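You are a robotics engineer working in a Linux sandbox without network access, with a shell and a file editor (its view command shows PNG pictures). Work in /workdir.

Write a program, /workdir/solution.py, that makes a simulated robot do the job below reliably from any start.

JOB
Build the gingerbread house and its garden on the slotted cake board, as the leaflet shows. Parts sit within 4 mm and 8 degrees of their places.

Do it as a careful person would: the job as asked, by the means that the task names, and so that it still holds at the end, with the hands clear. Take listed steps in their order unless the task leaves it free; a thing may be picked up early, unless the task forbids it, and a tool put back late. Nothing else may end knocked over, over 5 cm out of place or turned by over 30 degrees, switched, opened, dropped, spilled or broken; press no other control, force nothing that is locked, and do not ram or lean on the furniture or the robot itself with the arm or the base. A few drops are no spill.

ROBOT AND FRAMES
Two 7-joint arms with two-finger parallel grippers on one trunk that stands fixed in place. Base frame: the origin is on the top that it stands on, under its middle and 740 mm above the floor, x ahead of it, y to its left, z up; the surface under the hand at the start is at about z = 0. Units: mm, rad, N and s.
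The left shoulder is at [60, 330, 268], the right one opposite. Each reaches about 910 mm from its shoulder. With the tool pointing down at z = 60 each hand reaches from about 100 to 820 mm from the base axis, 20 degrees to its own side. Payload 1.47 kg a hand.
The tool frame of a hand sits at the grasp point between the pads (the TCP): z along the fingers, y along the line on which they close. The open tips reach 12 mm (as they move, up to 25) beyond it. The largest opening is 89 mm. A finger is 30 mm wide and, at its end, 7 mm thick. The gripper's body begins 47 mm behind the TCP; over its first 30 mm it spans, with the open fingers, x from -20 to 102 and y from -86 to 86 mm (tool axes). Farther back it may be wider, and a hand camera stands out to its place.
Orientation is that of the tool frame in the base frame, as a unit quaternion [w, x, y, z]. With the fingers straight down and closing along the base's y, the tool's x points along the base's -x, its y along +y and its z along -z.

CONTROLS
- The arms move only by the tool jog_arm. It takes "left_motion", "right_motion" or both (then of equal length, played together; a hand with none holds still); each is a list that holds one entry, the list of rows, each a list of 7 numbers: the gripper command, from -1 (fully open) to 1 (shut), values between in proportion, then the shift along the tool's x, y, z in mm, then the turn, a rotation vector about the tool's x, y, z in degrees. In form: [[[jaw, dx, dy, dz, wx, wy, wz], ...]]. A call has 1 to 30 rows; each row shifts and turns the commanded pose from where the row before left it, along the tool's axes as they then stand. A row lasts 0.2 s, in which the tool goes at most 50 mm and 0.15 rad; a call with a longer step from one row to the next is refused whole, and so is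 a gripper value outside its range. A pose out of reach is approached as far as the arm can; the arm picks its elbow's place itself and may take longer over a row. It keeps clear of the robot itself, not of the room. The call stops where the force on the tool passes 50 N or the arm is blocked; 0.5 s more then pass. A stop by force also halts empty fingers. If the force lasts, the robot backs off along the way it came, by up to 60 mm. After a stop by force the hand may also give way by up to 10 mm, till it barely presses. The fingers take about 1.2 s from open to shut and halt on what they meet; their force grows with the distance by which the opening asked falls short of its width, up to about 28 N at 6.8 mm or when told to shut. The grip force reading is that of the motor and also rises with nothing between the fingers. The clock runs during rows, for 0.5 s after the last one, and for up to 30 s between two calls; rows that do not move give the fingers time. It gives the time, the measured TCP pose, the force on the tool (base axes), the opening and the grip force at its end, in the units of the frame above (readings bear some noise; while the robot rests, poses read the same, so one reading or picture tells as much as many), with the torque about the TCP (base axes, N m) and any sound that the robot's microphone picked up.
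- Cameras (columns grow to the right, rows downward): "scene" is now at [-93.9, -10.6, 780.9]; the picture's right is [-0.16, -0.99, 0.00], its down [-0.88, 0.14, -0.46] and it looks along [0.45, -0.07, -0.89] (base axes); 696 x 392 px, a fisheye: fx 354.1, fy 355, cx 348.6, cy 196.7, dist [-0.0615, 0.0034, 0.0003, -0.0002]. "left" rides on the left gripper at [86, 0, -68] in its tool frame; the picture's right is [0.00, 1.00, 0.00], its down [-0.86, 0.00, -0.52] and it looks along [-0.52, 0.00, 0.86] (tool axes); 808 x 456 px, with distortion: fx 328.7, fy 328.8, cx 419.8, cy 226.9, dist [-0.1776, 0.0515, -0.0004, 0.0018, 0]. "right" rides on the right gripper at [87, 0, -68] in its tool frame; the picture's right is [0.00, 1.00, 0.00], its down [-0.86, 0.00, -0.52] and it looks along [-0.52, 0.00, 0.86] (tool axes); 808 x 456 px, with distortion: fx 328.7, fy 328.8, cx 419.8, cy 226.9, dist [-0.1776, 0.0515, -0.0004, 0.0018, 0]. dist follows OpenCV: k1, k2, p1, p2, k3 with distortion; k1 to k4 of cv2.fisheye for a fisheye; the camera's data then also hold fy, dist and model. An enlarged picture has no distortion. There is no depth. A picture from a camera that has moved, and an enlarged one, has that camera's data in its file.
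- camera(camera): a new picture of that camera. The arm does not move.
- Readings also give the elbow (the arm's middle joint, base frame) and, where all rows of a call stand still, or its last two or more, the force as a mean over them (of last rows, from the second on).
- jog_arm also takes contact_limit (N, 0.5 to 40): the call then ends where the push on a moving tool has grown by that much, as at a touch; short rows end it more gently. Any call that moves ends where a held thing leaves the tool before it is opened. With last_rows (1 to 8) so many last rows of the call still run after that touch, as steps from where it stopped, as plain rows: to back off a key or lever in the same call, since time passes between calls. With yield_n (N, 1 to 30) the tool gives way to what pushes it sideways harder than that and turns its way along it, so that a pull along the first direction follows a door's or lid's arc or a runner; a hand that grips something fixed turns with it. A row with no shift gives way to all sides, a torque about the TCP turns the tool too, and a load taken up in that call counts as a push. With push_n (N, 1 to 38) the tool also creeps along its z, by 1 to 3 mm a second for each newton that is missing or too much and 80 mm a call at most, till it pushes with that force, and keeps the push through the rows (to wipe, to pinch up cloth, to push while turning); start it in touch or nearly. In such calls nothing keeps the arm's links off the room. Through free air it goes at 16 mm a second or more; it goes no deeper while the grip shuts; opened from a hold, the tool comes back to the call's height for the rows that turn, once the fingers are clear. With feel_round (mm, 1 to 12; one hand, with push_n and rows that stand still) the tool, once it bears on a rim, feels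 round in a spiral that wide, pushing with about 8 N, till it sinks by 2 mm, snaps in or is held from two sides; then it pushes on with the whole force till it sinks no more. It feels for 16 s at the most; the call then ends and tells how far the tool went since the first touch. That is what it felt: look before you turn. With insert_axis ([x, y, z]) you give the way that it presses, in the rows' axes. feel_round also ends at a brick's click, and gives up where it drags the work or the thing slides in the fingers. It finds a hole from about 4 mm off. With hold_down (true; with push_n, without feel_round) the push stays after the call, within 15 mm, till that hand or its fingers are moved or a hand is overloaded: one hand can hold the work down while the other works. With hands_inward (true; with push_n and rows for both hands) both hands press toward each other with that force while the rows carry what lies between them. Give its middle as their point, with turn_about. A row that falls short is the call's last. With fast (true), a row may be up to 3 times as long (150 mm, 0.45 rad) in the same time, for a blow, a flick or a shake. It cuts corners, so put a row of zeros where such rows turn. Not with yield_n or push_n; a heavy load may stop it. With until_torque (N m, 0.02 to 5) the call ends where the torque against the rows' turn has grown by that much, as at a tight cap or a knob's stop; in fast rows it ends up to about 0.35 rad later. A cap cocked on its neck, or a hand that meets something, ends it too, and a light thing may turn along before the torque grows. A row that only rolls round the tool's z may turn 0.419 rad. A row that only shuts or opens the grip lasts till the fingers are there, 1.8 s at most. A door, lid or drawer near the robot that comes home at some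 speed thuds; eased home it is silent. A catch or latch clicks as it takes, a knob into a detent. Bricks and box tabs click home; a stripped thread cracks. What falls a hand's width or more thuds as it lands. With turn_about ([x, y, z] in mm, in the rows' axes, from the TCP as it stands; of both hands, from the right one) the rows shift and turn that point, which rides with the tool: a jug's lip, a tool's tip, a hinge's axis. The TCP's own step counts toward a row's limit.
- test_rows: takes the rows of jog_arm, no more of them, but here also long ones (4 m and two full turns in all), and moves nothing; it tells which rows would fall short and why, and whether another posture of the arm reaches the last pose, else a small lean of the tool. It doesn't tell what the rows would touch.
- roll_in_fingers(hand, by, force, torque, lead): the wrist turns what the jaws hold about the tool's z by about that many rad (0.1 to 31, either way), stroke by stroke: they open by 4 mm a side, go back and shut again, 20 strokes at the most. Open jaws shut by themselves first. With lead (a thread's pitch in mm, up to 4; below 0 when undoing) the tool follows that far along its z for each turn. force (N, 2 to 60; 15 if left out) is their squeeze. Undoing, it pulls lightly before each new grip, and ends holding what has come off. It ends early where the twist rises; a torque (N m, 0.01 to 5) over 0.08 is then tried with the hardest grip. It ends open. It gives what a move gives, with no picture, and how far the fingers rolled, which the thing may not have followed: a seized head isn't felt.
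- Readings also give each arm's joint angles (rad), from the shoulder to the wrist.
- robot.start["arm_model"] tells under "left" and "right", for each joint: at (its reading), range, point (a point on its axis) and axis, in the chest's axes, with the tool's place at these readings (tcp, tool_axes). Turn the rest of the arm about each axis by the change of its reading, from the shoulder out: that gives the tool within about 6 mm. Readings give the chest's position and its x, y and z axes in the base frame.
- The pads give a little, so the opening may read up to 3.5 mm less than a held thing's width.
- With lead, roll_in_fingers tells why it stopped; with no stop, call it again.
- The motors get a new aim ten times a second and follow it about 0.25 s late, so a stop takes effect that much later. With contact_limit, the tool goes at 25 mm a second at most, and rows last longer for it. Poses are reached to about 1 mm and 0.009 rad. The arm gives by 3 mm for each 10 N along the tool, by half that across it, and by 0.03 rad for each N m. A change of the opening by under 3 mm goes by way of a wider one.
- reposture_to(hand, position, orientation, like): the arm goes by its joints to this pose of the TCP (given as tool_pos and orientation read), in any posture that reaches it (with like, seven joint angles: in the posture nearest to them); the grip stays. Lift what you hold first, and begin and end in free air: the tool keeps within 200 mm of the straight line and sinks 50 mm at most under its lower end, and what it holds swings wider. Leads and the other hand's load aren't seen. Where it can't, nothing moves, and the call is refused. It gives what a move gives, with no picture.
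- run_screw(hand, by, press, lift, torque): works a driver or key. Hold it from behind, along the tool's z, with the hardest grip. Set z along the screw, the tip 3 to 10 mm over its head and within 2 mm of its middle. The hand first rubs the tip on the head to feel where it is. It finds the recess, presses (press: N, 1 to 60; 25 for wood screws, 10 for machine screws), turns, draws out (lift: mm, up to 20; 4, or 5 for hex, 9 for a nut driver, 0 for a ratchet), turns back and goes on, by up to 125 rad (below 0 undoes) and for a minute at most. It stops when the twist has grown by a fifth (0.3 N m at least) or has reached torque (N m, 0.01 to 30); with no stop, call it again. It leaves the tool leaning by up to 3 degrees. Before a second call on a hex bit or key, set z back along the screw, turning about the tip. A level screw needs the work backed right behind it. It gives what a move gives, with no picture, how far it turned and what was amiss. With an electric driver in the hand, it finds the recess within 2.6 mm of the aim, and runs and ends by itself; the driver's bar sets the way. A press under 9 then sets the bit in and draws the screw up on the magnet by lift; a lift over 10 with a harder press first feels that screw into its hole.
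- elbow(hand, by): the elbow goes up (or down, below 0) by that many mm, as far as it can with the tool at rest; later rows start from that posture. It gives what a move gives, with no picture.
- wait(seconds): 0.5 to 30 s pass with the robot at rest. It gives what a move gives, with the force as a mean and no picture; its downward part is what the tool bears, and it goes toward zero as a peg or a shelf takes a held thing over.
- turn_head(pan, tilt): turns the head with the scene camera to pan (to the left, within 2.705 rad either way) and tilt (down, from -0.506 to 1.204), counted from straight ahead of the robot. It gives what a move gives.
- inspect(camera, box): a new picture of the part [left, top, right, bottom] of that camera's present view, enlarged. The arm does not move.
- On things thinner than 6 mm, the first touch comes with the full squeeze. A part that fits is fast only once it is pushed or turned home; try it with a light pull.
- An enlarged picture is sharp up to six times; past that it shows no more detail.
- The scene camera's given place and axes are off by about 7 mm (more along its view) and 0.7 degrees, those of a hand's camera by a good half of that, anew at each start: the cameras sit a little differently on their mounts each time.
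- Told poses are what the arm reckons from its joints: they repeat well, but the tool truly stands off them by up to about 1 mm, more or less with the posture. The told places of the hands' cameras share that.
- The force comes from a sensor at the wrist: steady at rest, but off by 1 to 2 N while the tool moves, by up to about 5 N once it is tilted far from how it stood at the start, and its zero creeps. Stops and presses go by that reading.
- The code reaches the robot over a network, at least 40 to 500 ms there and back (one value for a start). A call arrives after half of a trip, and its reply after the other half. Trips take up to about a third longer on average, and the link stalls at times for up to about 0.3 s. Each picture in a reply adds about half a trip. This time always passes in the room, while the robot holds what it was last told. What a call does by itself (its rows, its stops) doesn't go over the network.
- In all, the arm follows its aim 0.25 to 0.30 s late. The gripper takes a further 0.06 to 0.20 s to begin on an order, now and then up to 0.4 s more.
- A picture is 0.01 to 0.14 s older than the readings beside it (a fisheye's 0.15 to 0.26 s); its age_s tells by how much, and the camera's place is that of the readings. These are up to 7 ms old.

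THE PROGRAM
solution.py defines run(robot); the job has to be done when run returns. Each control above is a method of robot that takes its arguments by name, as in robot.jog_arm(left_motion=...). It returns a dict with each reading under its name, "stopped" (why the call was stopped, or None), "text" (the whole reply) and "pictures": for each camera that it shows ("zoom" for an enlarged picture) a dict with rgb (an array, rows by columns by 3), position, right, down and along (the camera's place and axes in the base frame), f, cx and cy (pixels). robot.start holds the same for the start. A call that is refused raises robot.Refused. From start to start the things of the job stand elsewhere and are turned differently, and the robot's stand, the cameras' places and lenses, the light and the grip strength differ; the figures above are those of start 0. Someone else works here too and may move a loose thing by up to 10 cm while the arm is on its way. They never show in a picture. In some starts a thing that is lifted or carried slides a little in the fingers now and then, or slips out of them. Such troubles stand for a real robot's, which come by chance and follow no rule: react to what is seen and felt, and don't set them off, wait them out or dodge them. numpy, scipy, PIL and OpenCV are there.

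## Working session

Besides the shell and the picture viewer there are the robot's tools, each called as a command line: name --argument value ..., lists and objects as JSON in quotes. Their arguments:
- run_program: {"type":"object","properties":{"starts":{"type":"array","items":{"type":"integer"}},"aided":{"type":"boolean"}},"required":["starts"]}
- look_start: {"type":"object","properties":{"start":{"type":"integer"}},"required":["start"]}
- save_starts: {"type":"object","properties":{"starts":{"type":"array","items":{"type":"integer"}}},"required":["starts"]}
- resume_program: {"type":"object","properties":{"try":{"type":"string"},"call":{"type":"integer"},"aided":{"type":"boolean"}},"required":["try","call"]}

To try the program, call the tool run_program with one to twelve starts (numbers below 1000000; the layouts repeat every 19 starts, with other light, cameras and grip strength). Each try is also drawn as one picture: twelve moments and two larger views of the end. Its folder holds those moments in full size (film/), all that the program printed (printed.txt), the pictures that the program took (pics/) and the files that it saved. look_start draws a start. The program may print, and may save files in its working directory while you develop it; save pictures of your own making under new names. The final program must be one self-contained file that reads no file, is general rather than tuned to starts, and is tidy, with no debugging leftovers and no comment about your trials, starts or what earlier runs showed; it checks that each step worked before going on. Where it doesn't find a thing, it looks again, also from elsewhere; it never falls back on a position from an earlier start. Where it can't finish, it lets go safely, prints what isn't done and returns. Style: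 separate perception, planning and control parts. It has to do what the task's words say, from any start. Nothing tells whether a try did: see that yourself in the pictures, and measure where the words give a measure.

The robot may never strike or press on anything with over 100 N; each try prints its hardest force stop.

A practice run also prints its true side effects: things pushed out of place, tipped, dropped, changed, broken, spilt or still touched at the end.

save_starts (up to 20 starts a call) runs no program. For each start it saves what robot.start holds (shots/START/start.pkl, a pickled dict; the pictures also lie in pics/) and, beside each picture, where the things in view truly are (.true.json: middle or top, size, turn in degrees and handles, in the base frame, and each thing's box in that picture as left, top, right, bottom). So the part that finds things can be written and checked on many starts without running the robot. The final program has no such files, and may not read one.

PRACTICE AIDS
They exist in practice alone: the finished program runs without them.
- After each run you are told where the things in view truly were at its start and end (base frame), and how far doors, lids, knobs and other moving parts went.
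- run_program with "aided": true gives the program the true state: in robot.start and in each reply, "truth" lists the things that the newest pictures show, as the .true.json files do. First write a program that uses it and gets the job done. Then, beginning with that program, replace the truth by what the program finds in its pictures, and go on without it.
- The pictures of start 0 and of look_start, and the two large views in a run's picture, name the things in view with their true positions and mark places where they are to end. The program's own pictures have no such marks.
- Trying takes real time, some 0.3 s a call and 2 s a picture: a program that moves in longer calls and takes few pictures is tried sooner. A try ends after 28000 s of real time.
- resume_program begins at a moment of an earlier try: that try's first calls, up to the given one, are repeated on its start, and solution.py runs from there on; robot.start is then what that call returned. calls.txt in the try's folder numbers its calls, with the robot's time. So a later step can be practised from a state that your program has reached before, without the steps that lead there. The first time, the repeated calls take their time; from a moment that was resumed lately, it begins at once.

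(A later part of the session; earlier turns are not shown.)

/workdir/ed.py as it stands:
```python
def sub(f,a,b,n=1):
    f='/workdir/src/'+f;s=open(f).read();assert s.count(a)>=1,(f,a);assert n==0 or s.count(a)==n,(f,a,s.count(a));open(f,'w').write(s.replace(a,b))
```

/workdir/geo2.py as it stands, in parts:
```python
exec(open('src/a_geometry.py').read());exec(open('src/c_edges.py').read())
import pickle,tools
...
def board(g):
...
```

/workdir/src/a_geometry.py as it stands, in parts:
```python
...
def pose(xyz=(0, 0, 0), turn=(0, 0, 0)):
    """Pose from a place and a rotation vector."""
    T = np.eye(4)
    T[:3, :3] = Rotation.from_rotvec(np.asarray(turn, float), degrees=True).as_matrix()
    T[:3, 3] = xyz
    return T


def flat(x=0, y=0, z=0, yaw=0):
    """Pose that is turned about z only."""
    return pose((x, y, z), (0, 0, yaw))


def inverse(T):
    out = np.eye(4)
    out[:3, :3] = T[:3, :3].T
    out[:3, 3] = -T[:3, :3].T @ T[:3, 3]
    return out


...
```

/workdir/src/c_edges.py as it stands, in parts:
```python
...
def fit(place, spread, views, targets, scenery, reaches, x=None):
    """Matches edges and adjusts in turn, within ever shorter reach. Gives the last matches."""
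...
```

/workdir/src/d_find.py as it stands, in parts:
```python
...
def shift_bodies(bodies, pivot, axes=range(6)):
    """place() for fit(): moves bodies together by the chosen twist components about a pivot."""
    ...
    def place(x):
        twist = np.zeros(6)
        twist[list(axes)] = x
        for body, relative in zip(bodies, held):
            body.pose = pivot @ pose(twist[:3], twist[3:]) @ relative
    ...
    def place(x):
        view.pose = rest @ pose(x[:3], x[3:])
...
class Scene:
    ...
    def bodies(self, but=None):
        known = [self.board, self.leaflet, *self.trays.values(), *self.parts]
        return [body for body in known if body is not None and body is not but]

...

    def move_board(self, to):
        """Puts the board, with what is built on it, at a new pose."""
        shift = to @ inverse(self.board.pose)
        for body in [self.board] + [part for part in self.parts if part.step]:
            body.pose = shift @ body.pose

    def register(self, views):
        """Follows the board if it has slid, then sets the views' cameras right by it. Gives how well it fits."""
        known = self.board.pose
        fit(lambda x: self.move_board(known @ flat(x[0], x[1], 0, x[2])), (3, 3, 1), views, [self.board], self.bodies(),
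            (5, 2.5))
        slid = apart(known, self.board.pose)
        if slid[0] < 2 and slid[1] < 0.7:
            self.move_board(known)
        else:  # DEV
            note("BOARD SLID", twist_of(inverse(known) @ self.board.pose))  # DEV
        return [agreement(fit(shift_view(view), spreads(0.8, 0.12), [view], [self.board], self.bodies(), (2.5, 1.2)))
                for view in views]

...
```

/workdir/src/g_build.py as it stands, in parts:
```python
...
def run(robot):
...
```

```bash
cd /workdir && cat src/e_plan.py src/f_control.py
```

```text
# ============================================================================
# Planning: the order of work, grips and routes
# ============================================================================

POINTING_DOWN = pose(turn=(0, 180, 0))
HAND_CAMERA, HAND_SIGHT = np.array([86.5, 0, -68]), np.array([-0.5165, 0, 0.8563])
SHOULDER = np.array([60.0, 330.0, 268.0])
FULL_STRETCH = 649.0

# A step: the kind of part, its seat on the board, the heights over the seat at which it
# starts to meet something, and the hand that is meant to do it.
Step = namedtuple("Step", "kind seat entry side")
# How a kind is held: the height of the fingertips on it, its width there, by how much less the fingers are set.
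Hold = namedtuple("Hold", "height width squeeze")
# A way to do a step: grip is the tool's pose on the part, which is turned by pick_turn where it waits.
Plan = namedtuple("Plan", "side grip opening pick_turn seat cost")


def roof_seat(sign):
    slope = np.radians(PITCH)
    return HOUSE @ pose((0, sign * (NOTCH[0] - 41 * np.cos(slope)), NOTCH[1] + 41 * np.sin(slope)), (-sign * PITCH, 0, 0))


TREES = [SLOTS["right tree"][0], SLOTS["left tree"][0]]
STEPS = [Step("window gable", HOUSE @ flat(-46.5, 0, 0, 90), 10.3, "right"),
         Step("door gable", HOUSE @ flat(46.5, 0, 0, 90), 10.3, "right"),
         *[Step("side wall", HOUSE @ flat(0, y), 10.3, "right") for y in (-51.5, 51.5)],
         *[Step(kind, SLOTS[kind][0], 8.6, "left") for kind in ("heart", "door")],
         *[Step("roof panel", roof_seat(sign), 4, "right") for sign in (1, -1)],
         Step("peppermint stick", HOUSE @ flat(0, 0, 114.5), 3, "left"),
         *[Step("tree foot", seat, 8.6, "left") for seat in TREES],
         *[Step("tree top", seat @ flat(0, 0, 12, 90), 50, "left") for seat in TREES],
         *[Step("fence", SLOTS[name][0], 8.6, "left") for name in ("right fence", "left fence")],
         *[Step(kind, RINGS[paint], 4.9, "left") for kind, paint in GUMDROPS.items()]]

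# Fingers that are set much under 6 mm may squeeze with their full force, which a door does not bear.
HOLDS = {"window gable": Hold(68, 7, 1.55), "door gable": Hold(68, 7, 1.55), "side wall": Hold(32, 7, 1.5),
         "heart": Hold(23, 7, 1.4), "door": Hold(28, 7, 1.25), "tree foot": Hold(34, 7, 1.4),
         "tree top": Hold(53, 7, 1.4), "fence": Hold(17, 7, 1.4), "roof panel": Hold(9.5, 20, 2.8),
         "peppermint stick": Hold(-3, 12, 2.0), **{kind: Hold(7, 18, 1.7) for kind in GUMDROPS}}
RELEASE_GAP = 9.0
HOVER, DROP = 18.0, 0.5


def tool_pose(xyz, yaw, pitch=0.0):
    """Tool pose with the fingers down; at yaw 180 the hand's camera is on the side away from the robot."""
    return flat(*xyz, yaw) @ POINTING_DOWN @ pose(turn=(0, pitch, 0))


def viewpoint(target, distance, yaw, elevation):
    """Tool pose whose camera looks down at a target."""
    T = tool_pose((0, 0, 0), yaw, elevation - 58.9)
    return moved(T, np.asarray(target) - apply(T, HAND_CAMERA + distance * HAND_SIGHT))


def easy_yaw(T, side):
    """The yaw at which the wrist is in the middle of its range: the camera faces away from the shoulder."""
    return np.degrees(np.arctan2(T[1, 3] - SIGNS[side] * SHOULDER[1], T[0, 3] - SHOULDER[0])) + 180 * SIGNS[side]


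def lean_and_yaw(T, side):
    """A tool pose's lean (rotation vector) and its yaw within the wrist's range."""
    axis = np.cross([0, 0, -1], T[:3, 2])
    lean = unit(axis) * np.degrees(np.arctan2(np.linalg.norm(axis), -T[2, 2]))
    middle = easy_yaw(T, side)
    return lean, middle + wrap(yaw_of(pose(turn=-lean) @ T @ POINTING_DOWN) - middle)


def tool_path(start, goal, side, step=45.0, swing=8.0):
    """Poses along a straight line, in steps of at most so many mm and degrees."""
    a, b = (np.hstack([T[:3, 3], *lean_and_yaw(T, side)]) for T in (start, goal))
    count = int(np.ceil(max(np.linalg.norm((b - a)[:3]) / step, np.linalg.norm((b - a)[3:]) / swing, 1)))
    return [pose(at[:3], at[3:6]) @ flat(yaw=at[6]) @ POINTING_DOWN for at in np.linspace(a, b, count + 1)[1:]]


def stretch(T, side):
    """The distance from shoulder to wrist for a tool pose."""
    way = apply(T, (0, 0, -247)) - SHOULDER * (1, SIGNS[side], 1)
    along = way @ T[:3, 2]
    return np.hypot(along, np.linalg.norm(way - along * T[:3, 2]) - 76)


def hand_boxes(opening):
    """The hand's half on the side of the tool's +y, as the low and high corners of boxes."""
    tip, pad = fingertip_reach(opening), opening / 2
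    return np.array([[(-14, pad, -47), (14, pad + 7, tip)], [(-15, pad, -47), (15, pad + 12, tip - 13)],
                     [(-15, 0, -47), (15, pad + 22, -22)], [(-15, 0, -47), (15, pad + 34, -32)],
                     [(-22, 0, -77), (30, max(pad + 42, 58), -42)], [(-35, 0, -200), (45, 58, -70)],
                     [(0, 0, -115), (110, 26, -45)]])


def clearance(T, opening, obstacles):
    """The least distance from the hand to some points."""
    local = apply(inverse(T), obstacles)
    local[:, 1] = np.abs(local[:, 1])
    low, high = hand_boxes(opening).transpose(1, 0, 2)[:, :, None]
    return np.sqrt((np.maximum(np.maximum(low - local, local - high), 0) ** 2).sum(2).min(initial=1e4))


def obstacles_near(scene, place, but):
    """Points that the hand could meet at a place. The board's low rims may come 3 mm nearer than the rest."""
    points = np.vstack([body.points() - (0, 0, 3 * (body is scene.board)) for body in scene.bodies(but)])
    reach = np.clip(50 + 2 * (points[:, 2] - place[2]), 50, 200)
    return points[np.linalg.norm(points[:, :2] - place[:2], axis=1) < reach]


def turns_of(kind):
    """The turns about its own z that leave a part the same."""
    return [flat(yaw=yaw) for yaw in range(0, 360, 15 if kind in GUMDROPS else 180)]


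def grips_of(kind):
    """Tool poses on a part, each with a cost."""
    hold = HOLDS[kind]
    leans, shifts, spins, rise = range(-30, 31, 5), (0, -4, 4), (0,), 0
    if kind in GUMDROPS:
        leans, shifts, rise = range(-20, 21, 5), (0, -3, 3), 9
    elif kind == "roof panel":
        leans, shifts, spins, rise = range(-20, 21, 5), (0,), (0, 45, -45), 13
    elif kind == "peppermint stick":
        leans, shifts = (0,), (0, -12, 12, -24, 24)
    for lean, shift, spin in itertools.product(leans, shifts, spins):
        tips = tool_pose((shift, 0, hold.height + rise * abs(np.sin(np.radians(lean)))), spin, lean)
        yield tips @ flat(z=-fingertip_reach(hold.width)), abs(lean) / 5 + abs(shift) / 2 + abs(spin) / 45


def posture_cost(T, side):
    """How awkward a tool pose is for an arm; infinite where it is out of range."""
    reach, twist = stretch(T, side), abs(lean_and_yaw(T, side)[1] - easy_yaw(T, side))
    if reach > FULL_STRETCH - 10 or twist > 140:
        return np.inf
    return max(reach - 595, 0) ** 2 / 150 + max(180 - reach, 0) / 10 + (twist / 100) ** 2


def best_turn(at, kind, grip, side, opening, obstacles, limit):
    """The best of a part's turns for a hand that comes straight down on it, with its cost."""
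    best = np.inf, None
    options = [(max(posture_cost(raised(at @ turn @ grip, z), side) for z in (0, 50)), turn) for turn in turns_of(kind)]
    for cost, turn in sorted(options, key=lambda option: option[0]):
        if cost >= min(best[0], limit):
            break
        room = min(clearance(raised(at @ turn @ grip, z), opening, obstacles) for z in (0, 12, 30))
        best = min(best, (cost + 8 / (room + 0.1) + max(6 - room, 0), turn), key=lambda option: option[0])
    return best


def plan_step(scene, part, step, seat):
    """The cheapest way to take a part to its seat, or None."""
    kind, width = step.kind, HOLDS[step.kind].width
    at_pick, at_seat = (obstacles_near(scene, T[:3, 3], part) for T in (part.pose, seat))
    options = [(cost + extra + 25 * (side != step.side), side, grip, width + gap) for grip, cost in grips_of(kind)
               for side in SIGNS for gap, extra in ((18, 0), (10, 2))]
    best = Plan(None, None, None, None, None, np.inf)
    for cost, side, grip, opening in sorted(options, key=lambda option: option[0]):
        seat_cost, seat_turn = best_turn(seat, kind, grip, side, width + RELEASE_GAP, at_seat, best.cost - cost)
        if cost + seat_cost < best.cost:
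            pick_cost, turn = best_turn(part.pose, kind, grip, side, opening, at_pick, best.cost - cost - seat_cost)
            if cost + seat_cost + pick_cost < best.cost:
                best = Plan(side, grip, opening, turn, seat @ seat_turn, cost + seat_cost + pick_cost)
    return best if best.side else None


def way_in(step, seat):
    """A part's poses from its hover down to its seat, closer together where it meets something."""
    def down(T, high, low, entries):
        heights = [high]
        while heights[-1] > low:
            gap = min(abs(heights[-1] - entry) for entry in entries)
            heights.append(max(heights[-1] - np.clip(gap / 2 - 0.5, 1, 5), low))
        return [raised(T, z) for z in heights]

    if step.kind == "side wall":  # askew, it passes between the gables with room to spare
        return (down(seat @ flat(yaw=22), 68 + HOVER, 18, (0,)) + [seat @ flat(z=18, yaw=yaw) for yaw in range(18, 0, -3)]
                + down(seat, 18, DROP, (step.entry,)))
    return down(seat, step.entry + HOVER, DROP, (step.entry, 25) if step.kind == "tree top" else (step.entry,))


def route(scene, start, goal, side, opening, load=None):
    """Waypoints up, over and down that keep the hand and its load clear of the things below."""
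    corners = np.array([corner for box in hand_boxes(opening)
                        for corner in itertools.product(*np.linspace(*box, 3).T[:2], box[1:, 2])])
    outline = np.vstack([corners, corners * (1, -1, 1)])
    if load is not None:
        outline = np.vstack([outline, apply(inverse(start), load.points()[::5])])
    level = max(start[2, 3], goal[2, 3])
    ends = [raised(T, level - T[2, 3]) for T in (start, goal)]
    swept = np.vstack([apply(T, outline) for T in ends[:1] + tool_path(*ends, side, 20, 10)])
    things = np.vstack([body.points()[::3] for body in scene.bodies(load)])
    pairs = cKDTree(swept[:, :2]).sparse_distance_matrix(cKDTree(things[:, :2]), 22, output_type="ndarray")
    lift = max((things[pairs["j"], 2] - swept[pairs["i"], 2]).max(initial=-np.inf), -swept[:, 2].min()) + 20
    return [raised(T, max(lift, 0)) for T in ends] + [goal]


# ============================================================================
# Control: the two arms
# ============================================================================

FULL_OPENING = 88.9


class Arm:
    """One arm. It keeps the pose that it was last told (aim) and the newest readings."""

    def __init__(self, robot, side, readings):
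        self.robot, self.side, self.readings = robot, side, readings
        self.aim, self.asked = self.tool, FULL_OPENING

    @property
    def tool(self):
        w, x, y, z = self.readings[self.side + "_orientation"]
        return pose(self.readings[self.side + "_tool_pos"], Rotation.from_quat([x, y, z, w]).as_rotvec(degrees=True))

    @property
    def opening(self):
        return self.readings[self.side + "_width"]

    @property
    def force(self):
        return np.array(self.readings[self.side + "_contact_force"], float)

    @property
    def squeeze(self):
        return self.readings[self.side + "_grip_force"]

    @property
    def holds(self):
        """Whether something keeps the fingers from closing as asked."""
        return self.squeeze > 0.8 or self.opening > self.asked + 0.65

    def path(self, goals, step=45.0, swing=8.0):
        return [T for start, goal in zip([self.aim] + goals, goals) if max(apart(start, goal)) > 0.01
                for T in tool_path(start, goal, self.side, step, swing)]

    def follow(self, path, **options):
        """Goes through the poses, one a row. Gives the reason if it was stopped."""
        jaw = float(np.clip(1 - 2 * self.asked / FULL_OPENING, -1, 1))
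        rows = [[jaw] + twist_of(inverse(a) @ b).tolist() for a, b in zip([self.aim] + path, path)]
        for first in range(0, len(rows), 30):
            self.readings.update(self.robot.jog_arm(**{self.side + "_motion": [rows[first:first + 30]]}, **options))
            if self.readings["stopped"]:
                self.aim = self.tool
                return self.readings["stopped"]
            self.aim = path[:first + 30][-1]
        # The arm's own aim drifts from the sum of the rows; the readings show by how much.
        self.miss = self.tool[:3, 3] - self.aim[:3, 3]
        if np.linalg.norm(self.force) < 3:
            self.aim = moved(self.aim, 0.3 * self.miss)
        return None

    def move(self, *goals, step=45.0, swing=8.0, **options):
        return self.follow(self.path(list(goals), step, swing), **options)

    def unwind(self):
        """Rolls the hand a little toward the middle of the wrist's range."""
        roll = SIGNS[self.side] * np.clip(np.degrees(self.readings[self.side + "_joint angles"][6]), -44, 44)
        self.follow([self.aim @ flat(yaw=roll * k / 2) for k in (1, 2)])

    def open_to(self, width):
        self.asked = width
        return self.follow([self.aim])
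```

```bash
cd /workdir && cat src/g_build.py src/z_dev.py dev.py build.py ed.py
```

```text
# ============================================================================
# Control: the work, step by step
# ============================================================================

TOUCH = 3.0


class Trouble(Exception):
    """A step went wrong."""


class Builder:
    def __init__(self, robot):
        readings = dict(robot.start)
        self.robot = robot
        self.arms = {side: Arm(robot, side, readings) for side in SIGNS}
        self.eyes = Eyes(robot, self.arms)
        self.scene = Scene()

    def other(self, arm):
        return self.arms["left" if arm.side == "right" else "right"]

    def travel(self, arm, goal, load=None):
        stopped = arm.move(*route(self.scene, arm.aim, goal, arm.side, max(arm.asked, 20), load))
        note("travel", arm.side, goal[:3, 3], lean_and_yaw(goal, arm.side)[1], "miss", arm.miss, apart(arm.tool, goal)[1],  # DEV
             "stretch", stretch(goal, arm.side), "elbow", arm.readings[arm.side + "_elbow"], stopped)  # DEV
        if stopped or apart(arm.tool, goal)[0] > 6:
            raise Trouble(f"the {arm.side} arm did not get through: {stopped}")

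    def watch(self, arm, target, distance=420):
        """Brings an idle arm to its side of the board, with its camera on a target."""
        goal = viewpoint(target, distance, 270 * SIGNS[arm.side], 45)
        arm.asked = FULL_OPENING
        if apart(arm.aim, goal)[0] > 40:
            self.travel(arm, goal)

    def survey(self):
        """Finds the board, the leaflet, the trays and the gumdrops, and calibrates the cameras."""
        scene, eyes = self.scene, self.eyes
        eyes.face((420, 40, 0))
        head = eyes.look("scene")
        scene.board.pose = find_board(head)
        centre = scene.board.pose[:3, 3]
        scene.leaflet = Body(leaflet_shape(), find_leaflet(head, centre - (270, 0, 0)))
        views, overviews = [], {}
        for side, arm in self.arms.items():
            arm.unwind()
            self.travel(arm, viewpoint(centre + (20, 220 * SIGNS[side], 0), 430, 180 * SIGNS[side], 78))
            overviews[side] = eyes.look(side)
            views += [overviews[side], eyes.zoom(side, centre, 420)]
        views += [eyes.zoom("scene", centre, 480)]
        wide = eyes.zoom("scene", centre + (-60, 250, 0), 1000)
        for side, arm in self.arms.items():
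            self.watch(self.other(arm), centre)
            self.travel(arm, viewpoint(centre + (10, 0, 0), 260, 95 * SIGNS[side], 62))
            views += [eyes.look(side), eyes.zoom(self.other(arm).side, centre, 420)]
        if not eyes.calibrate(views, scene):
            raise Trouble("the board was not found")
        for view in (head, wide):
            view.pose = view.told @ eyes.mounts["scene"]
            view.balance(eyes.casts["scene"])
        scene.leaflet.pose = find_leaflet(head, centre - (270, 0, 0))
        note("leaflet", scene.leaflet.pose[:2, 3], yaw_of(scene.leaflet.pose))  # DEV
        for side in SIGNS:
            if not scene.add_tray(side, [overviews[side], wide]):
                raise Trouble(f"the {side} tray was not found")
        for kind in GUMDROPS:
            scene.add_gumdrop(kind, [*overviews.values(), wide])
        checkpoint(self, "survey", [*overviews.values(), wide, head] + views)  # DEV

    def seat_of(self, step):
        seat = self.scene.board.pose @ step.seat
        if step.kind == "tree top":
            foot = min((part for part in self.scene.parts if part.name == "tree foot"),
                       key=lambda part: apart(part.pose, seat)[0])
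            seat = foot.pose @ flat(0, 0, 12, 90)
        return seat

    def approach(self, part, step):
        """Brings a hand over the part and looks at it from there."""
        seat = self.seat_of(step)
        plan = plan_step(self.scene, part, step, seat)
        if plan is None:
            raise Trouble("out of reach")
        note("plan", plan.side, "grip", twist_of(plan.grip @ POINTING_DOWN), "open", plan.opening, "cost", plan.cost)  # DEV
        arm = self.arms[plan.side]
        part.pose = part.pose @ plan.pick_turn
        nearest = min(seat[1, 3], part.pose[1, 3], key=lambda y: y * SIGNS[arm.side])
        self.watch(self.other(arm), (seat[0, 3], nearest, 50), 600 if step.kind == "roof panel" else 420)
        arm.asked = plan.opening
        self.travel(arm, raised(part.pose @ plan.grip, part.high[2] - HOLDS[step.kind].height + 35))
        spread = (3, 3, 0.3, 0.1, 0.1, 0.1) if step.kind in GUMDROPS else (2, 2, 0.3, 1, 0.3, 2)
        before, views = part.pose, [self.eyes.look(arm.side)]  # DEV
        quality = self.scene.refit(part, views, spread)
        report(self, "pre", part, before, views)  # DEV
        if quality < 0.3:
            raise Trouble("it is not where it was")
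        return plan

    def pick(self, arm, part, plan):
        """Takes the part. Gives its pose on the tool."""
        hold = HOLDS[part.name]
        goal = part.pose @ plan.grip
        arm.move(raised(goal, part.high[2] - hold.height + 8))
        stopped = arm.move(goal, step=5, contact_limit=TOUCH)
        note("down", stopped and "STOPPED", arm.tool[:3, 3] - goal[:3, 3], arm.force)  # DEV
        if stopped and apart(arm.tool, goal)[0] > 3:
            raise Trouble("the fingers met something")
        for extra in (0, 0.1, 0.2):
            arm.open_to(hold.width - hold.squeeze - extra)
            note("grip", arm.asked, arm.opening, arm.squeeze, arm.force)  # DEV
            if arm.squeeze > 1.5:
                break
            arm.open_to(hold.width + RELEASE_GAP)
        else:
            raise Trouble("the fingers closed on nothing")
        off = (plan.grip @ inverse(arm.tool) @ part.pose)[:3, 3]
        in_hand = inverse(plan.grip) @ flat(off[0], 0, off[2])
        stopped = arm.move(raised(arm.aim, 12), step=4)
        part.pose = arm.aim @ in_hand
        if stopped or not arm.holds:
            raise Trouble("it did not come along")
        return in_hand

    def look_round(self, arm, part):
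        """Views of a part at the board, set right by the board, and the tool's pose as they have it."""
        views = [self.eyes.look(arm.side)]
        if part.name != "roof panel":
            views += [self.eyes.zoom(camera, part.middle, 340) for camera in ("scene", self.other(arm).side)]
        on_camera = inverse(views[0].pose) @ arm.tool
        fits = self.scene.register(views)
        note("fits", np.array(fits), "drift", twist_of(inverse(arm.tool) @ views[0].pose @ on_camera), "w", arm.opening, arm.squeeze)  # DEV
        return views, views[0].pose @ on_camera

    def measure(self, arm, part, in_hand):
        """Finds a held part against the board. Gives its pose on the tool as the arm tells that."""
        part.pose = arm.tool @ in_hand
        views, tool = self.look_round(arm, part)
        part.pose = tool @ in_hand
        before = part.pose  # DEV
        spread = (3, 0.8, 3, 0.6, 5, 5 if part.name == "roof panel" else 0.6)
        quality = self.scene.refit(part, views, spread, (6, 3, 1.5, 1.2), tool @ flat(z=12))
        report(self, "held", part, before, views)  # DEV
        if quality < 0.3:
            raise Trouble("it was not seen in the hand")
        return inverse(arm.tool) @ part.pose

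    def seat(self, arm, part, step, plan, in_hand):
        """Carries a held part to its seat and lowers it in."""
        on_board = inverse(self.scene.board.pose) @ plan.seat
        self.travel(arm, way_in(step, plan.seat)[0] @ inverse(in_hand), part)
        for _ in range(3):
            in_hand = self.measure(arm, part, in_hand)
            way = [T @ inverse(in_hand) for T in way_in(step, self.scene.board.pose @ on_board)]
            stopped = arm.follow(arm.path(way[:1], 4, 3) + way[1:], contact_limit=TOUCH)
            note("lower", stopped and "STOPPED", arm.tool[:3, 3] - way[-1][:3, 3], arm.force, "w", arm.opening)  # DEV
            if arm.tool[2, 3] - way[-1][2, 3] < 2.5:
                self.measure(arm, part, in_hand)
                seat = self.scene.board.pose @ on_board
                if (part.box()[:, 2] - part.at(seat).box()[:, 2]).max() < 5:
                    return seat
            arm.follow([T for T in way[::-1] if T[2, 3] > arm.aim[2, 3] - 0.1][::2] + way[:1])
        raise Trouble("it does not go into its seat")

    def release(self, arm, part, seat):
        hold = HOLDS[part.name]
        arm.open_to(hold.width + RELEASE_GAP)
        part.pose = seat
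        clear = moved(arm.aim, seat[:3, 2] * (part.high[2] - hold.height + 5))
        arm.follow(arm.path([clear], 10) + [raised(clear, 30)])

    def check(self, arm, part, step):
        """Whether a part is seen at its seat."""
        views, _ = self.look_round(arm, part)
        seat = part.pose
        spread = (2, 2, 2, 3, 3, 0.1) if step.kind in GUMDROPS else (2, 2, 2, 3, 3, 3)
        quality = self.scene.refit(part, views, spread)
        report(self, "placed", part, seat, views)  # DEV
        return quality > 0.3 and np.linalg.norm(part.middle - part.at(seat).middle) < 3.5 and apart(part.pose, seat)[1] < 6

    def build(self, step):
        waiting = [part for part in self.scene.parts if part.name == step.kind and part.step is None]
        if not waiting:
            raise Trouble("not found")
        part = min(waiting, key=lambda part: apart(part.pose, self.seat_of(step))[0])
        plan = self.approach(part, step)
        arm = self.arms[plan.side]
        in_hand = self.pick(arm, part, plan)
        self.release(arm, part, self.seat(arm, part, step, plan, in_hand))
        part.step = step
        if not self.check(arm, part, step):
            note("NOT IN PLACE")  # DEV


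def run(robot):
    builder = Builder(robot)
    builder.survey()
    for step in STEPS:
        note("=====", step.kind, builder.arms["left"].readings["time"])  # DEV
        try:
            builder.build(step)
        except Trouble as trouble:
            note("TROUBLE", step.kind, trouble, loud=True)  # DEV
            checkpoint(builder, "trouble%d" % STEPS_DONE(builder), [builder.eyes.look(c) for c in ("left", "right", "scene")])  # DEV
            for arm in builder.arms.values():
                if arm.holds:
                    return
                arm.move(raised(arm.aim, 60))
    for arm in builder.arms.values():
        builder.watch(arm, builder.scene.board.middle, 480)


# ---- development only ----
import pickle, time as _time, traceback, os, glob, json
np.set_printoptions(precision=2, suppress=True, linewidth=250)
LOG = []
TAPE = None
REPLAY = None


def note(*a, loud=False):
    s = " ".join(f"{x:.2f}" if isinstance(x, (float, np.floating)) else str(x) for x in a)
    LOG.append(s)
    if loud or REPLAY is True: print(s)


def STEPS_DONE(b): return sum(p.step is not None for p in b.scene.parts)


def slim(v):
    return dict(number=v.number, camera=v.camera, pose=v.pose.copy(), hands=[(round(2 * h.solids[1].vertices[0, 1]), h.pose) for h in v.hands])


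SNAPS = []


def checkpoint(b, tag, views):
    sc = b.scene
    SNAPS.append(dict(tag=tag, line=len(LOG), calls=len(TAPE.tape), board=sc.board.pose.copy(), leaflet=sc.leaflet.pose.copy(), trays={k: t.pose.copy() for k, t in sc.trays.items()},
                      parts=[(p.name, p.pose.copy()) for p in sc.parts], views=[slim(v) for v in views], casts=dict(b.eyes.casts)))


def report(b, tag, part, before, views):
    t = ""
    same = [x for x in TAPE.truth.values() for x in x if x["name"].endswith(part.name)]
    if same:
        x = min(same, key=lambda x: np.linalg.norm(np.array(x["centre"]) - part.middle))
        t = f"truth-est {np.round(np.array(x['centre']) - part.middle, 1)} yaw {wrap(x['yaw'] - yaw_of(part.pose), 90):.1f} tilt {x['tilt']}"
    note(f"{tag}#{len(SNAPS)}", twist_of(inverse(before) @ part.pose), "agree", [(round(float(agreement([e])), 2), e.expected) for e in b.scene.last], t)
    checkpoint(b, tag + " " + part.name, views)


class Tape:
    def __init__(s, robot, old=None, upto=0):
        s.robot, s.tape, s.shots, s.truth, s.old, s.upto = robot, [], 0, {}, old, upto
        if old:
            s.oldtape = pickle.load(open(old + "/tape.pkl", "rb"))["tape"]
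            s.files = [f for f in sorted(glob.glob(old + "/pics/*.png"), key=lambda f: int(os.path.basename(f).split("_")[0])) if "/000_" not in f]
            s.start = s.load(s.oldtape[0][2], lambda c: old + f"/pics/000_{c}.png")
            s.Refused = getattr(robot, "Refused", ValueError)
        else:
            s.start, s.Refused = robot.start, robot.Refused
        s.keep("start", {}, s.start)

    def load(s, r, file):
        return dict(r, pictures={c: dict(p, rgb=cv2.imread(file(c))[:, :, ::-1].copy()) for c, p in r.get("pictures", {}).items()})

    def keep(s, name, kw, r):
        s.tape.append((name, kw, dict({k: v for k, v in r.items() if k != "pictures"}, pictures={c: {k: v for k, v in p.items() if k != "rgb"} for c, p in r.get("pictures", {}).items()})))
        if r.get("pictures") and r.get("truth") is not None:
            s.truth = {k: v for k, v in s.truth.items() if k > len(s.tape) - 3}
            s.truth[len(s.tape)] = r["truth"]
        for l in r.get("text", "").split("\n"):
            if "heard" in l: note("HEARD", l, "call", len(s.tape) - 1)

    def __getattr__(s, name):
        def call(**kw):
            if s.old and len(s.tape) <= s.upto:
                if len(s.tape) >= len(s.oldtape): raise SystemExit("tape ended")
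                n, _, r = s.oldtape[len(s.tape)]
                if n != name: raise SystemExit(f"tape differs at {len(s.tape)}: {n} vs {name}")
                r = s.load(r, lambda c: s.files[s.shots])
            else:
                r = getattr(s.robot, name)(**kw)
            s.shots += len(r.get("pictures", {}))
            s.keep(name, kw, r)
            return r
        return call


_run = run


def run(robot, old=None, upto=0):
    global TAPE
    TAPE = Tape(robot, old or RESUME[0], upto or RESUME[1])
    t = _time.process_time()
    try:
        _run(TAPE)
    except Exception:
        note(traceback.format_exc()[-900:], loud=True)
    finally:
        note("cpu", _time.process_time() - t, "calls", len(TAPE.tape), "shots", TAPE.shots)
        if robot is not None:
            open("log.txt", "w").write("\n".join(LOG) + "\n")
            pickle.dump(dict(tape=TAPE.tape, snaps=SNAPS), open("tape.pkl", "wb"))


RESUME = (None, 0)
import glob
for f in sorted(glob.glob('/workdir/src/*.py')): exec(compile(open(f).read(),f,'exec'))
import pickle,tools,json,time
np.set_printoptions(precision=2,suppress=True,linewidth=200)
def overlay(view,bodies,name=None,paints=('white','blue','brown','red','sugar','tray','wood'),s=1,crop=None):
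    dr=Drawing(view,bodies);im=cv2.resize(view.raw,None,fx=s,fy=s,interpolation=cv2.INTER_CUBIC)
    for b in bodies:
        for so,P,px,n in dr.outline(b):
            for p in px: cv2.circle(im,tuple(np.rint(((p+.5)*s-.5)*16).astype(int)),12,(255,0,255) if so.paint!='brown' else (0,255,255),-1,cv2.LINE_AA,4)
    if crop is not None: im=im[int(crop[1]*s):int(crop[3]*s),int(crop[0]*s):int(crop[2]*s)]
    if name: tools.save(name,im)
    return im
def sheet(ims,name,W=1600):
    rows=[];cur=[]
    for im in ims:
        if cur and sum(i.shape[1] for i in cur)+im.shape[1]>W: rows.append(cur);cur=[]
        cur.append(im)
    rows.append(cur);out=[]
    for r in rows:
        h=max(i.shape[0] for i in r);out.append(np.hstack([np.pad(i,((0,h-i.shape[0]),(0,0),(0,0))) for i in r]))
    W=max(o.shape[1] for o in out)
    tools.save(name,np.vstack([np.pad(o,((0,0),(0,W-o.shape[1]),(0,0))) for o in out]))
def load_snap(run,k):
    run='runs/'+run if not run.startswith('runs/') else run
    d=pickle.load(open(run+'/tape.pkl','rb'));s=d['snaps'][k]
    files=[f for f in sorted(glob.glob(run+"/pics/*.png"),key=lambda f:int(os.path.basename(f).split("_")[0])) if "/000_" not in f]
    pics=[p for n,kw,r in d['tape'][1:] for p in r['pictures'].values()]
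    sc=Scene();sc.board.pose=s['board'];sc.leaflet=Body(leaflet_shape(),s['leaflet']);sc.trays={k:Body(tray_shape(k),T) for k,T in s['trays'].items()}
    sc.parts=[Part(n,T) for n,T in s['parts']];vs=[]
    for w in s['views']:
        v=View(dict(pics[w['number']-1],rgb=cv2.imread(files[w['number']-1])[:,:,::-1]),w['camera']);v.pose=w['pose'];v.balance(s['casts'][v.camera])
        v.hands=[Body(gripper_shape(o),T) for o,T in w['hands']];vs.append(v)
    return sc,vs,s['tag']
def show(items,name='s',size=400,span=150):
    ims=[]
    for run,k,*rest in items:
        sc,vs,tag=load_snap(run,k);kind=tag.split(' ',1)[-1];c=[p for p in sc.parts if p.name==kind]
        for v in vs:
            if c:
                tools_=[v.pose@h.pose for h in v.hands];p=min(c,key=lambda p:min(np.linalg.norm(p.middle-T[:3,3]) for T in tools_))
                u=v.project(p.middle);r=min(span/2*v.scale(p.middle),230);s=size/2/r
                im=overlay(v,sc.bodies(),s=s);im=np.pad(im,((size,size),(size,size),(0,0)));x,y=np.clip((u*s).astype(int)+size//2,0,np.array(im.shape[1::-1])-size);im=im[y:y+size,x:x+size].copy()
            else: im=overlay(v,sc.bodies(),s=800/v.size[0])
            cv2.putText(im,f'{run[4:]} {k} {v.camera}',(4,16),0,.5,(255,255,0),1);ims.append(im)
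    sheet(ims,name,1610 if not c else 3*size+5)
import glob,sys
final='final' in sys.argv
out=''
for f in sorted(glob.glob('/workdir/src/*.py')):
    if final and 'z_dev' in f: continue
    out+=''.join(l for l in open(f) if not(final and l.rstrip().endswith('# DEV')))
for a in sys.argv[1:]:
    if '=' in a: out+=a+'\n'
open('/workdir/solution.py','w').write(out)
compile(out,'solution','exec')
def sub(f,a,b,n=1):
    f='/workdir/src/'+f;s=open(f).read();assert s.count(a)>=1,(f,a);assert n==0 or s.count(a)==n,(f,a,s.count(a));open(f,'w').write(s.replace(a,b))
```

```bash
cd /workdir && python3 - <<'E'
from ed import sub
sub('a_geometry.py','''def inverse(T):
    out = np.eye(4)
    out[:3, :3] = T[:3, :3].T
    out[:3, 3] = -T[:3, :3].T @ T[:3, 3]
    return out
''','''def inverse(T):
    return np.linalg.inv(T)
''')
sub('d_find.py','''    def move_board(self, to):
        """Puts the board, with what is built on it, at a new pose."""
        shift = to @ inverse(self.board.pose)
        for body in [self.board] + [part for part in self.parts if part.step]:
            body.pose = shift @ body.pose
''','''    def built(self):
        """The board and what is built on it."""
        return [self.board] + [part for part in self.parts if part.step]
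''')
sub('d_find.py','''        fit(lambda x: self.move_board(known @ flat(x[0], x[1], 0, x[2])), (3, 3, 1), views, [self.board], self.bodies(),
            (5, 2.5))
''','''        place = shift_bodies(self.built(), known, (0, 1, 5))
        fit(place, (3, 3, 1), views, [self.board], self.bodies(), (5, 2.5))
''')
sub('d_find.py','''            self.move_board(known)
''','''            place(np.zeros(3))
''')
E
python3 build.py && timeout 500 python3 -c "
from dev import *
import dev
dev.REPLAY=True
run(None, old='runs/013_start0', upto=999)" 2>&1 | tail -30
```

```text
tape differs at 37: camera vs jog_arm
travel left [540.9  275.   328.05] 180.00 miss [-0.4   0.6  -0.25] 0.16 stretch 427.12 elbow [44.1, 345.8, 565.0] None
travel right [ 540.9  -165.    328.05] -180.00 miss [-0.2  -0.1  -0.25] 0.33 stretch 450.42 elbow [71.0, -327.2, 564.9] None
travel right [ 491.   -141.67  251.77] -270.00 miss [0.6  0.37 0.43] 0.37 stretch 432.68 elbow [91.9, -320.1, 564.0] None
travel left [504.43  15.79 157.  ] 95.00 miss [-0.33 -0.09 -0.5 ] 0.14 stretch 478.65 elbow [169.1, 252.0, 533.9] None
travel left [491.   251.67 251.77] 270.00 miss [-0.4  -0.17  0.33] 0.52 stretch 418.86 elbow [72.0, 339.0, 565.1] None
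travel right [504.43  94.21 157.  ] -95.00 miss [-0.63 -1.11 -0.5 ] 0.26 stretch 544.86 elbow [217.0, -219.0, 495.0] None
board [495.84  48.56] 3.43 [0.76 0.93 0.83 0.93 0.87 0.8  0.96 0.94 0.98]
mounts [ 5.71 -6.94  3.65 -0.24 -0.05 -0.66] [ 0.49  2.54 -3.46  0.04 -0.27  0.07] [-4.14 -3.01  1.42 -0.58 -0.5   0.54] [0.96 1.   1.05] [0.97 1.   1.05] [1. 1. 1.]
leaflet [215. 106.] -1.50
tray left [509.92 355.3 ] -0.07 0.72 [0.51 0.61 0.95 0.99 0.73 0.68 0.7  0.66 0.8  0.81]
tray right [ 509.57 -235.36] -0.01 0.82 [0.43 0.96 0.7  0.99 0.99 0.92 0.95]
gumdrop red gumdrop [673. 498.] 0.91 2.00
gumdrop green gumdrop [553. 255.] 1.36 3.00
gumdrop yellow gumdrop [553. 489.] 0.72 2.00
gumdrop purple gumdrop [691. 342.] 1.24 3.00
===== window gable 33.70
plan right grip [-0.   0.  92.2  0.  -0.   0. ] open 25 cost 1.55
travel left [399.51 239.46 301.77] 270.00 miss [-0.31 -0.06  0.13] 0.33 stretch 378.43 elbow [-22.0, 370.9, 551.1] None
travel right [ 389.57 -235.34  168.  ] -90.01 miss [-0.67 -0.56 -0.3 ] 0.27 stretch 304.70 elbow [7.1, -337.8, 561.1] None
pre#1 [-0.4  -1.15 -0.05 -0.43 -0.01 -0.07] agree [(0.91, 180)] truth-est [ 1.2 -0.1 -0.5] yaw 0.1 tilt 0
down None [-0.31 -0.67  0.65] [ 0.  -0.1  0. ]
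grip 5.45 6.60 3.10 [ 0.6 -0.1 -0.1]
travel right [399.55  42.13 132.75] -86.57 miss [-0.65  0.77 -0.05] 0.17 stretch 442.12 elbow [155.0, -258.0, 541.0] None
fits [0.92 0.82 0.96] drift [ 0.32 -0.06 -0.39  0.    0.07  0.05] w 6.60 3.40
held#2 [ 0.46  0.11 -0.64  0.32 -0.25 -0.13] agree [(0.98, 97), (1.0, 240), (0.91, 70)] truth-est [ 0.3 -0.7 -0.3] yaw -0.3 tilt 1
lower None [-0.15  0.1   0.21] [ 0.1 -0.1 -0.3] w 6.60
fits [0.96 0.77 0.96] drift [ 0.2   0.04 -0.32  0.02  0.1   0.03] w 6.60 2.80
held#3 [ 0.22 -0.65 -0.21 -0.42 -0.13 -0.02] agree [(0.97, 98), (0.98, 160), (0.8, 55)] truth-est [ 0.9  0.1 -0.1] yaw -0.2 tilt 0
cpu 8.28 calls 37 shots 18
```

run_program --starts '[0,12]' --aided true

```text
start 0: the program ran to its end; ended at 375 s after 274 calls; force stops 0; side effects: none; picture: runs/014_start0/film.png
truly, at the start (base frame, mm): slotted cake board middle [496.0, 48.0, 12.0], turned 93.0 degrees; gingerbread door gable middle [435.0, -235.0, 56.0], turned 90.0 degrees; gingerbread window gable middle [390.0, -235.0, 56.0], turned 90.0 degrees; gingerbread side wall middle [480.0, -291.0, 34.0], turned 90.0 degrees; gingerbread roof panel middle [581.0, -291.0, 15.0], turned 90.0 degrees; gingerbread tree foot middle [435.0, 305.0, 35.0], turned 90.0 degrees; gingerbread tree top middle [390.0, 305.0, 43.0], turned 90.0 degrees; gingerbread fence middle [480.0, 301.0, 23.0], turned 90.0 degrees; gingerbread side wall middle [480.0, -179.0, 34.0], turned 90.0 degrees; gingerbread roof panel middle [581.0, -179.0, 15.0], turned 90.0 degrees; gingerbread tree foot middle [435.0, 405.0, 35.0], turned 90.0 degrees; gingerbread tree top middle [390.0, 405.0, 43.0], turned 90.0 degrees; gingerbread fence middle [480.0, 409.0, 23.0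], turned 90.0 degrees; gingerbread door middle [525.0, 305.0, 28.0], turned 90.0 degrees; gingerbread heart middle [525.0, 405.0, 27.0], turned 90.0 degrees; peppermint stick middle [573.0, 355.0, 17.0], turned 0.0 degrees
truly, at the end (base frame, mm): slotted cake board middle [496.0, 48.0, 12.0], turned 93.0 degrees; gingerbread door gable middle [493.0, 48.0, 64.0], turned 94.0 degrees; gingerbread window gable middle [400.0, 42.0, 64.0], turned 94.0 degrees; gingerbread side wall middle [443.0, 97.0, 42.0], turned 3.0 degrees; gingerbread roof panel middle [449.0, 6.0, 101.0], turned 94.0 degrees; gingerbread tree foot middle [488.0, -61.0, 43.0], turned 94.0 degrees; gingerbread tree top middle [390.0, 305.0, 43.0], turned 90.0 degrees; gingerbread fence middle [480.0, 301.0, 23.0], turned 90.0 degrees; gingerbread side wall middle [449.0, -6.0, 42.0], turned 4.0 degrees; gingerbread roof panel middle [444.0, 85.0, 101.0], turned 94.0 degrees; gingerbread tree foot middle [435.0, 405.0, 35.0], turned 90.0 degrees; gingerbread tree top middle [390.0, 405.0, 43.0], turned 90.0 degrees; gingerbread fence middle [480.0, 409.0, 23.0], turned 90.0 degrees; gingerbread door middle [521.0, 75.0, 36.0], turned -152.0 degrees; gingerbread heart middle [544.0, -19.0, 35.0], turned -87.0 degrees; peppermint stick middle [446.0, 45.0, 126.0], turned -86.0 degrees
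TROUBLE tree foot the right arm did not get through: None
TROUBLE tree top the right arm did not get through: None
TROUBLE tree top the right arm did not get through: None
TROUBLE fence the right arm did not get through: None
TROUBLE fence the right arm did not get through: None
TROUBLE red gumdrop the left arm did not get through: None
TROUBLE green gumdrop the left arm did not get through: None
TROUBLE yellow gumdrop the left arm did not get through: None
TROUBLE purple gumdrop the left arm did not get through: None
Traceback (most recent call last):
  File "solution.py", line 1379, in run
    _run(TAPE)
    ~~~~^^^^^^
  File "solution.py", line 1290, in run
    builder.watch(arm, builder.scene.board.middle, 480)
    ~~~~~~~~~~~~~^^^^^^^^^^^^^^^^^^^^^^^^^^^^^^^^^^^^^^
  File "solution.py", line 1115, in watch
    self.travel(arm, goal)
    ~~~~~~~~~~~^^^^^^^^^^^
  File "solution.py", line 1108, in travel
    raise Trouble(f"the {arm.side} arm did not get through: {stopped}")
<run_path>.Trouble: the left arm did not get through: None

start 12: the program ran to its end; ended at 264 s after 232 calls; force stops 0; side effects: none; picture: runs/014_start12/film.png
truly, at the start (base frame, mm): slotted cake board middle [551.0, 72.0, 12.0], turned 88.0 degrees; gingerbread door gable middle [487.0, -221.0, 56.0], turned 90.0 degrees; gingerbread window gable middle [442.0, -221.0, 56.0], turned 90.0 degrees; gingerbread side wall middle [532.0, -278.0, 34.0], turned 90.0 degrees; gingerbread roof panel middle [633.0, -278.0, 15.0], turned 90.0 degrees; gingerbread tree foot middle [485.0, 305.0, 35.0], turned 90.0 degrees; gingerbread tree top middle [440.0, 305.0, 43.0], turned 90.0 degrees; gingerbread fence middle [530.0, 301.0, 23.0], turned 90.0 degrees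; gingerbread side wall middle [532.0, -166.0, 34.0], turned 90.0 degrees; gingerbread roof panel middle [633.0, -166.0, 15.0], turned 90.0 degrees; gingerbread tree foot middle [485.0, 405.0, 35.0], turned 90.0 degrees; gingerbread tree top middle [440.0, 405.0, 43.0], turned 90.0 degrees; gingerbread fence middle [530.0, 409.0, 23.0], turned 90.0 degrees; gingerbread door middle [575.0, 305.0, 28.0], turned 90.0 degrees; gingerbread heart middle [575.0, 405.0, 27.0], turned 90.0 degrees; peppermint stick middle [623.0, 355.0, 17.0], turned 0.0 degrees
truly, at the end (base frame, mm): slotted cake board middle [551.0, 72.0, 12.0], turned 88.0 degrees; gingerbread door gable middle [548.0, 72.0, 64.0], turned 88.0 degrees; gingerbread window gable middle [455.0, 76.0, 64.0], turned 88.0 degrees; gingerbread side wall middle [503.0, 125.0, 42.0], turned -2.0 degrees; gingerbread roof panel middle [633.0, -278.0, 15.0], turned 90.0 degrees; gingerbread tree foot middle [485.0, 305.0, 35.0], turned 90.0 degrees; gingerbread tree top middle [440.0, 305.0, 43.0], turned 90.0 degrees; gingerbread fence middle [530.0, 301.0, 23.0], turned 90.0 degrees; gingerbread side wall middle [499.0, 22.0, 42.0], turned -2.0 degrees; gingerbread roof panel middle [633.0, -166.0, 15.0], turned 90.0 degrees; gingerbread tree foot middle [485.0, 405.0, 35.0], turned 90.0 degrees; gingerbread tree top middle [440.0, 405.0, 43.0], turned 90.0 degrees; gingerbread fence middle [530.0, 409.0, 23.0], turned 90.0 degrees; gingerbread door middle [579.0, 96.0, 36.0], turned -157.0 degrees; gingerbread heart middle [592.0, 0.0, 35.0], turned -93.0 degrees; peppermint stick middle [623.0, 355.0, 17.0], turned 0.0 degrees
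TROUBLE roof panel the left arm did not get through: None
TROUBLE roof panel the left arm did not get through: None
TROUBLE peppermint stick the left arm did not get through: None
TROUBLE tree foot the left arm did not get through: None
TROUBLE tree foot the left arm did not get through: None
TROUBLE tree top the left arm did not get through: None
TROUBLE tree top the left arm did not get through: None
TROUBLE fence the left arm did not get through: None
TROUBLE fence the left arm did not get through: None
TROUBLE red gumdrop the left arm did not get through: None
TROUBLE green gumdrop the left arm did not get through: None
TROUBLE yellow gumdrop the left arm did not get through: None
TROUBLE purple gumdrop the left arm did not get through: stopped in row 3 (left hand): the arm was blocked (upper arm on something outside); the commanded pose is now the measured one
Traceback (most recent call last):
  File "solution.py", line 1379, in run
    _run(TAPE)
    ~~~~^^^^^^
  File "solution.py", line 1290, in run
    builder.watch(arm, builder.scene.board.middle, 480)
    ~~~~~~~~~~~~~^^^^^^^^^^^^^^^^^^^^^^^^^^^^^^^^^^^^^^
  File "solution.py", line 1115, in watch
    self.travel(arm, goal)
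    ~~~~~~~~~~~^^^^^^^^^^^
  File "solution.py", line 1108, in travel
    raise Trouble(f"the {arm.side} arm did not get through: {stopped}")
<run_path>.Trouble: the left arm did not get through: None
```

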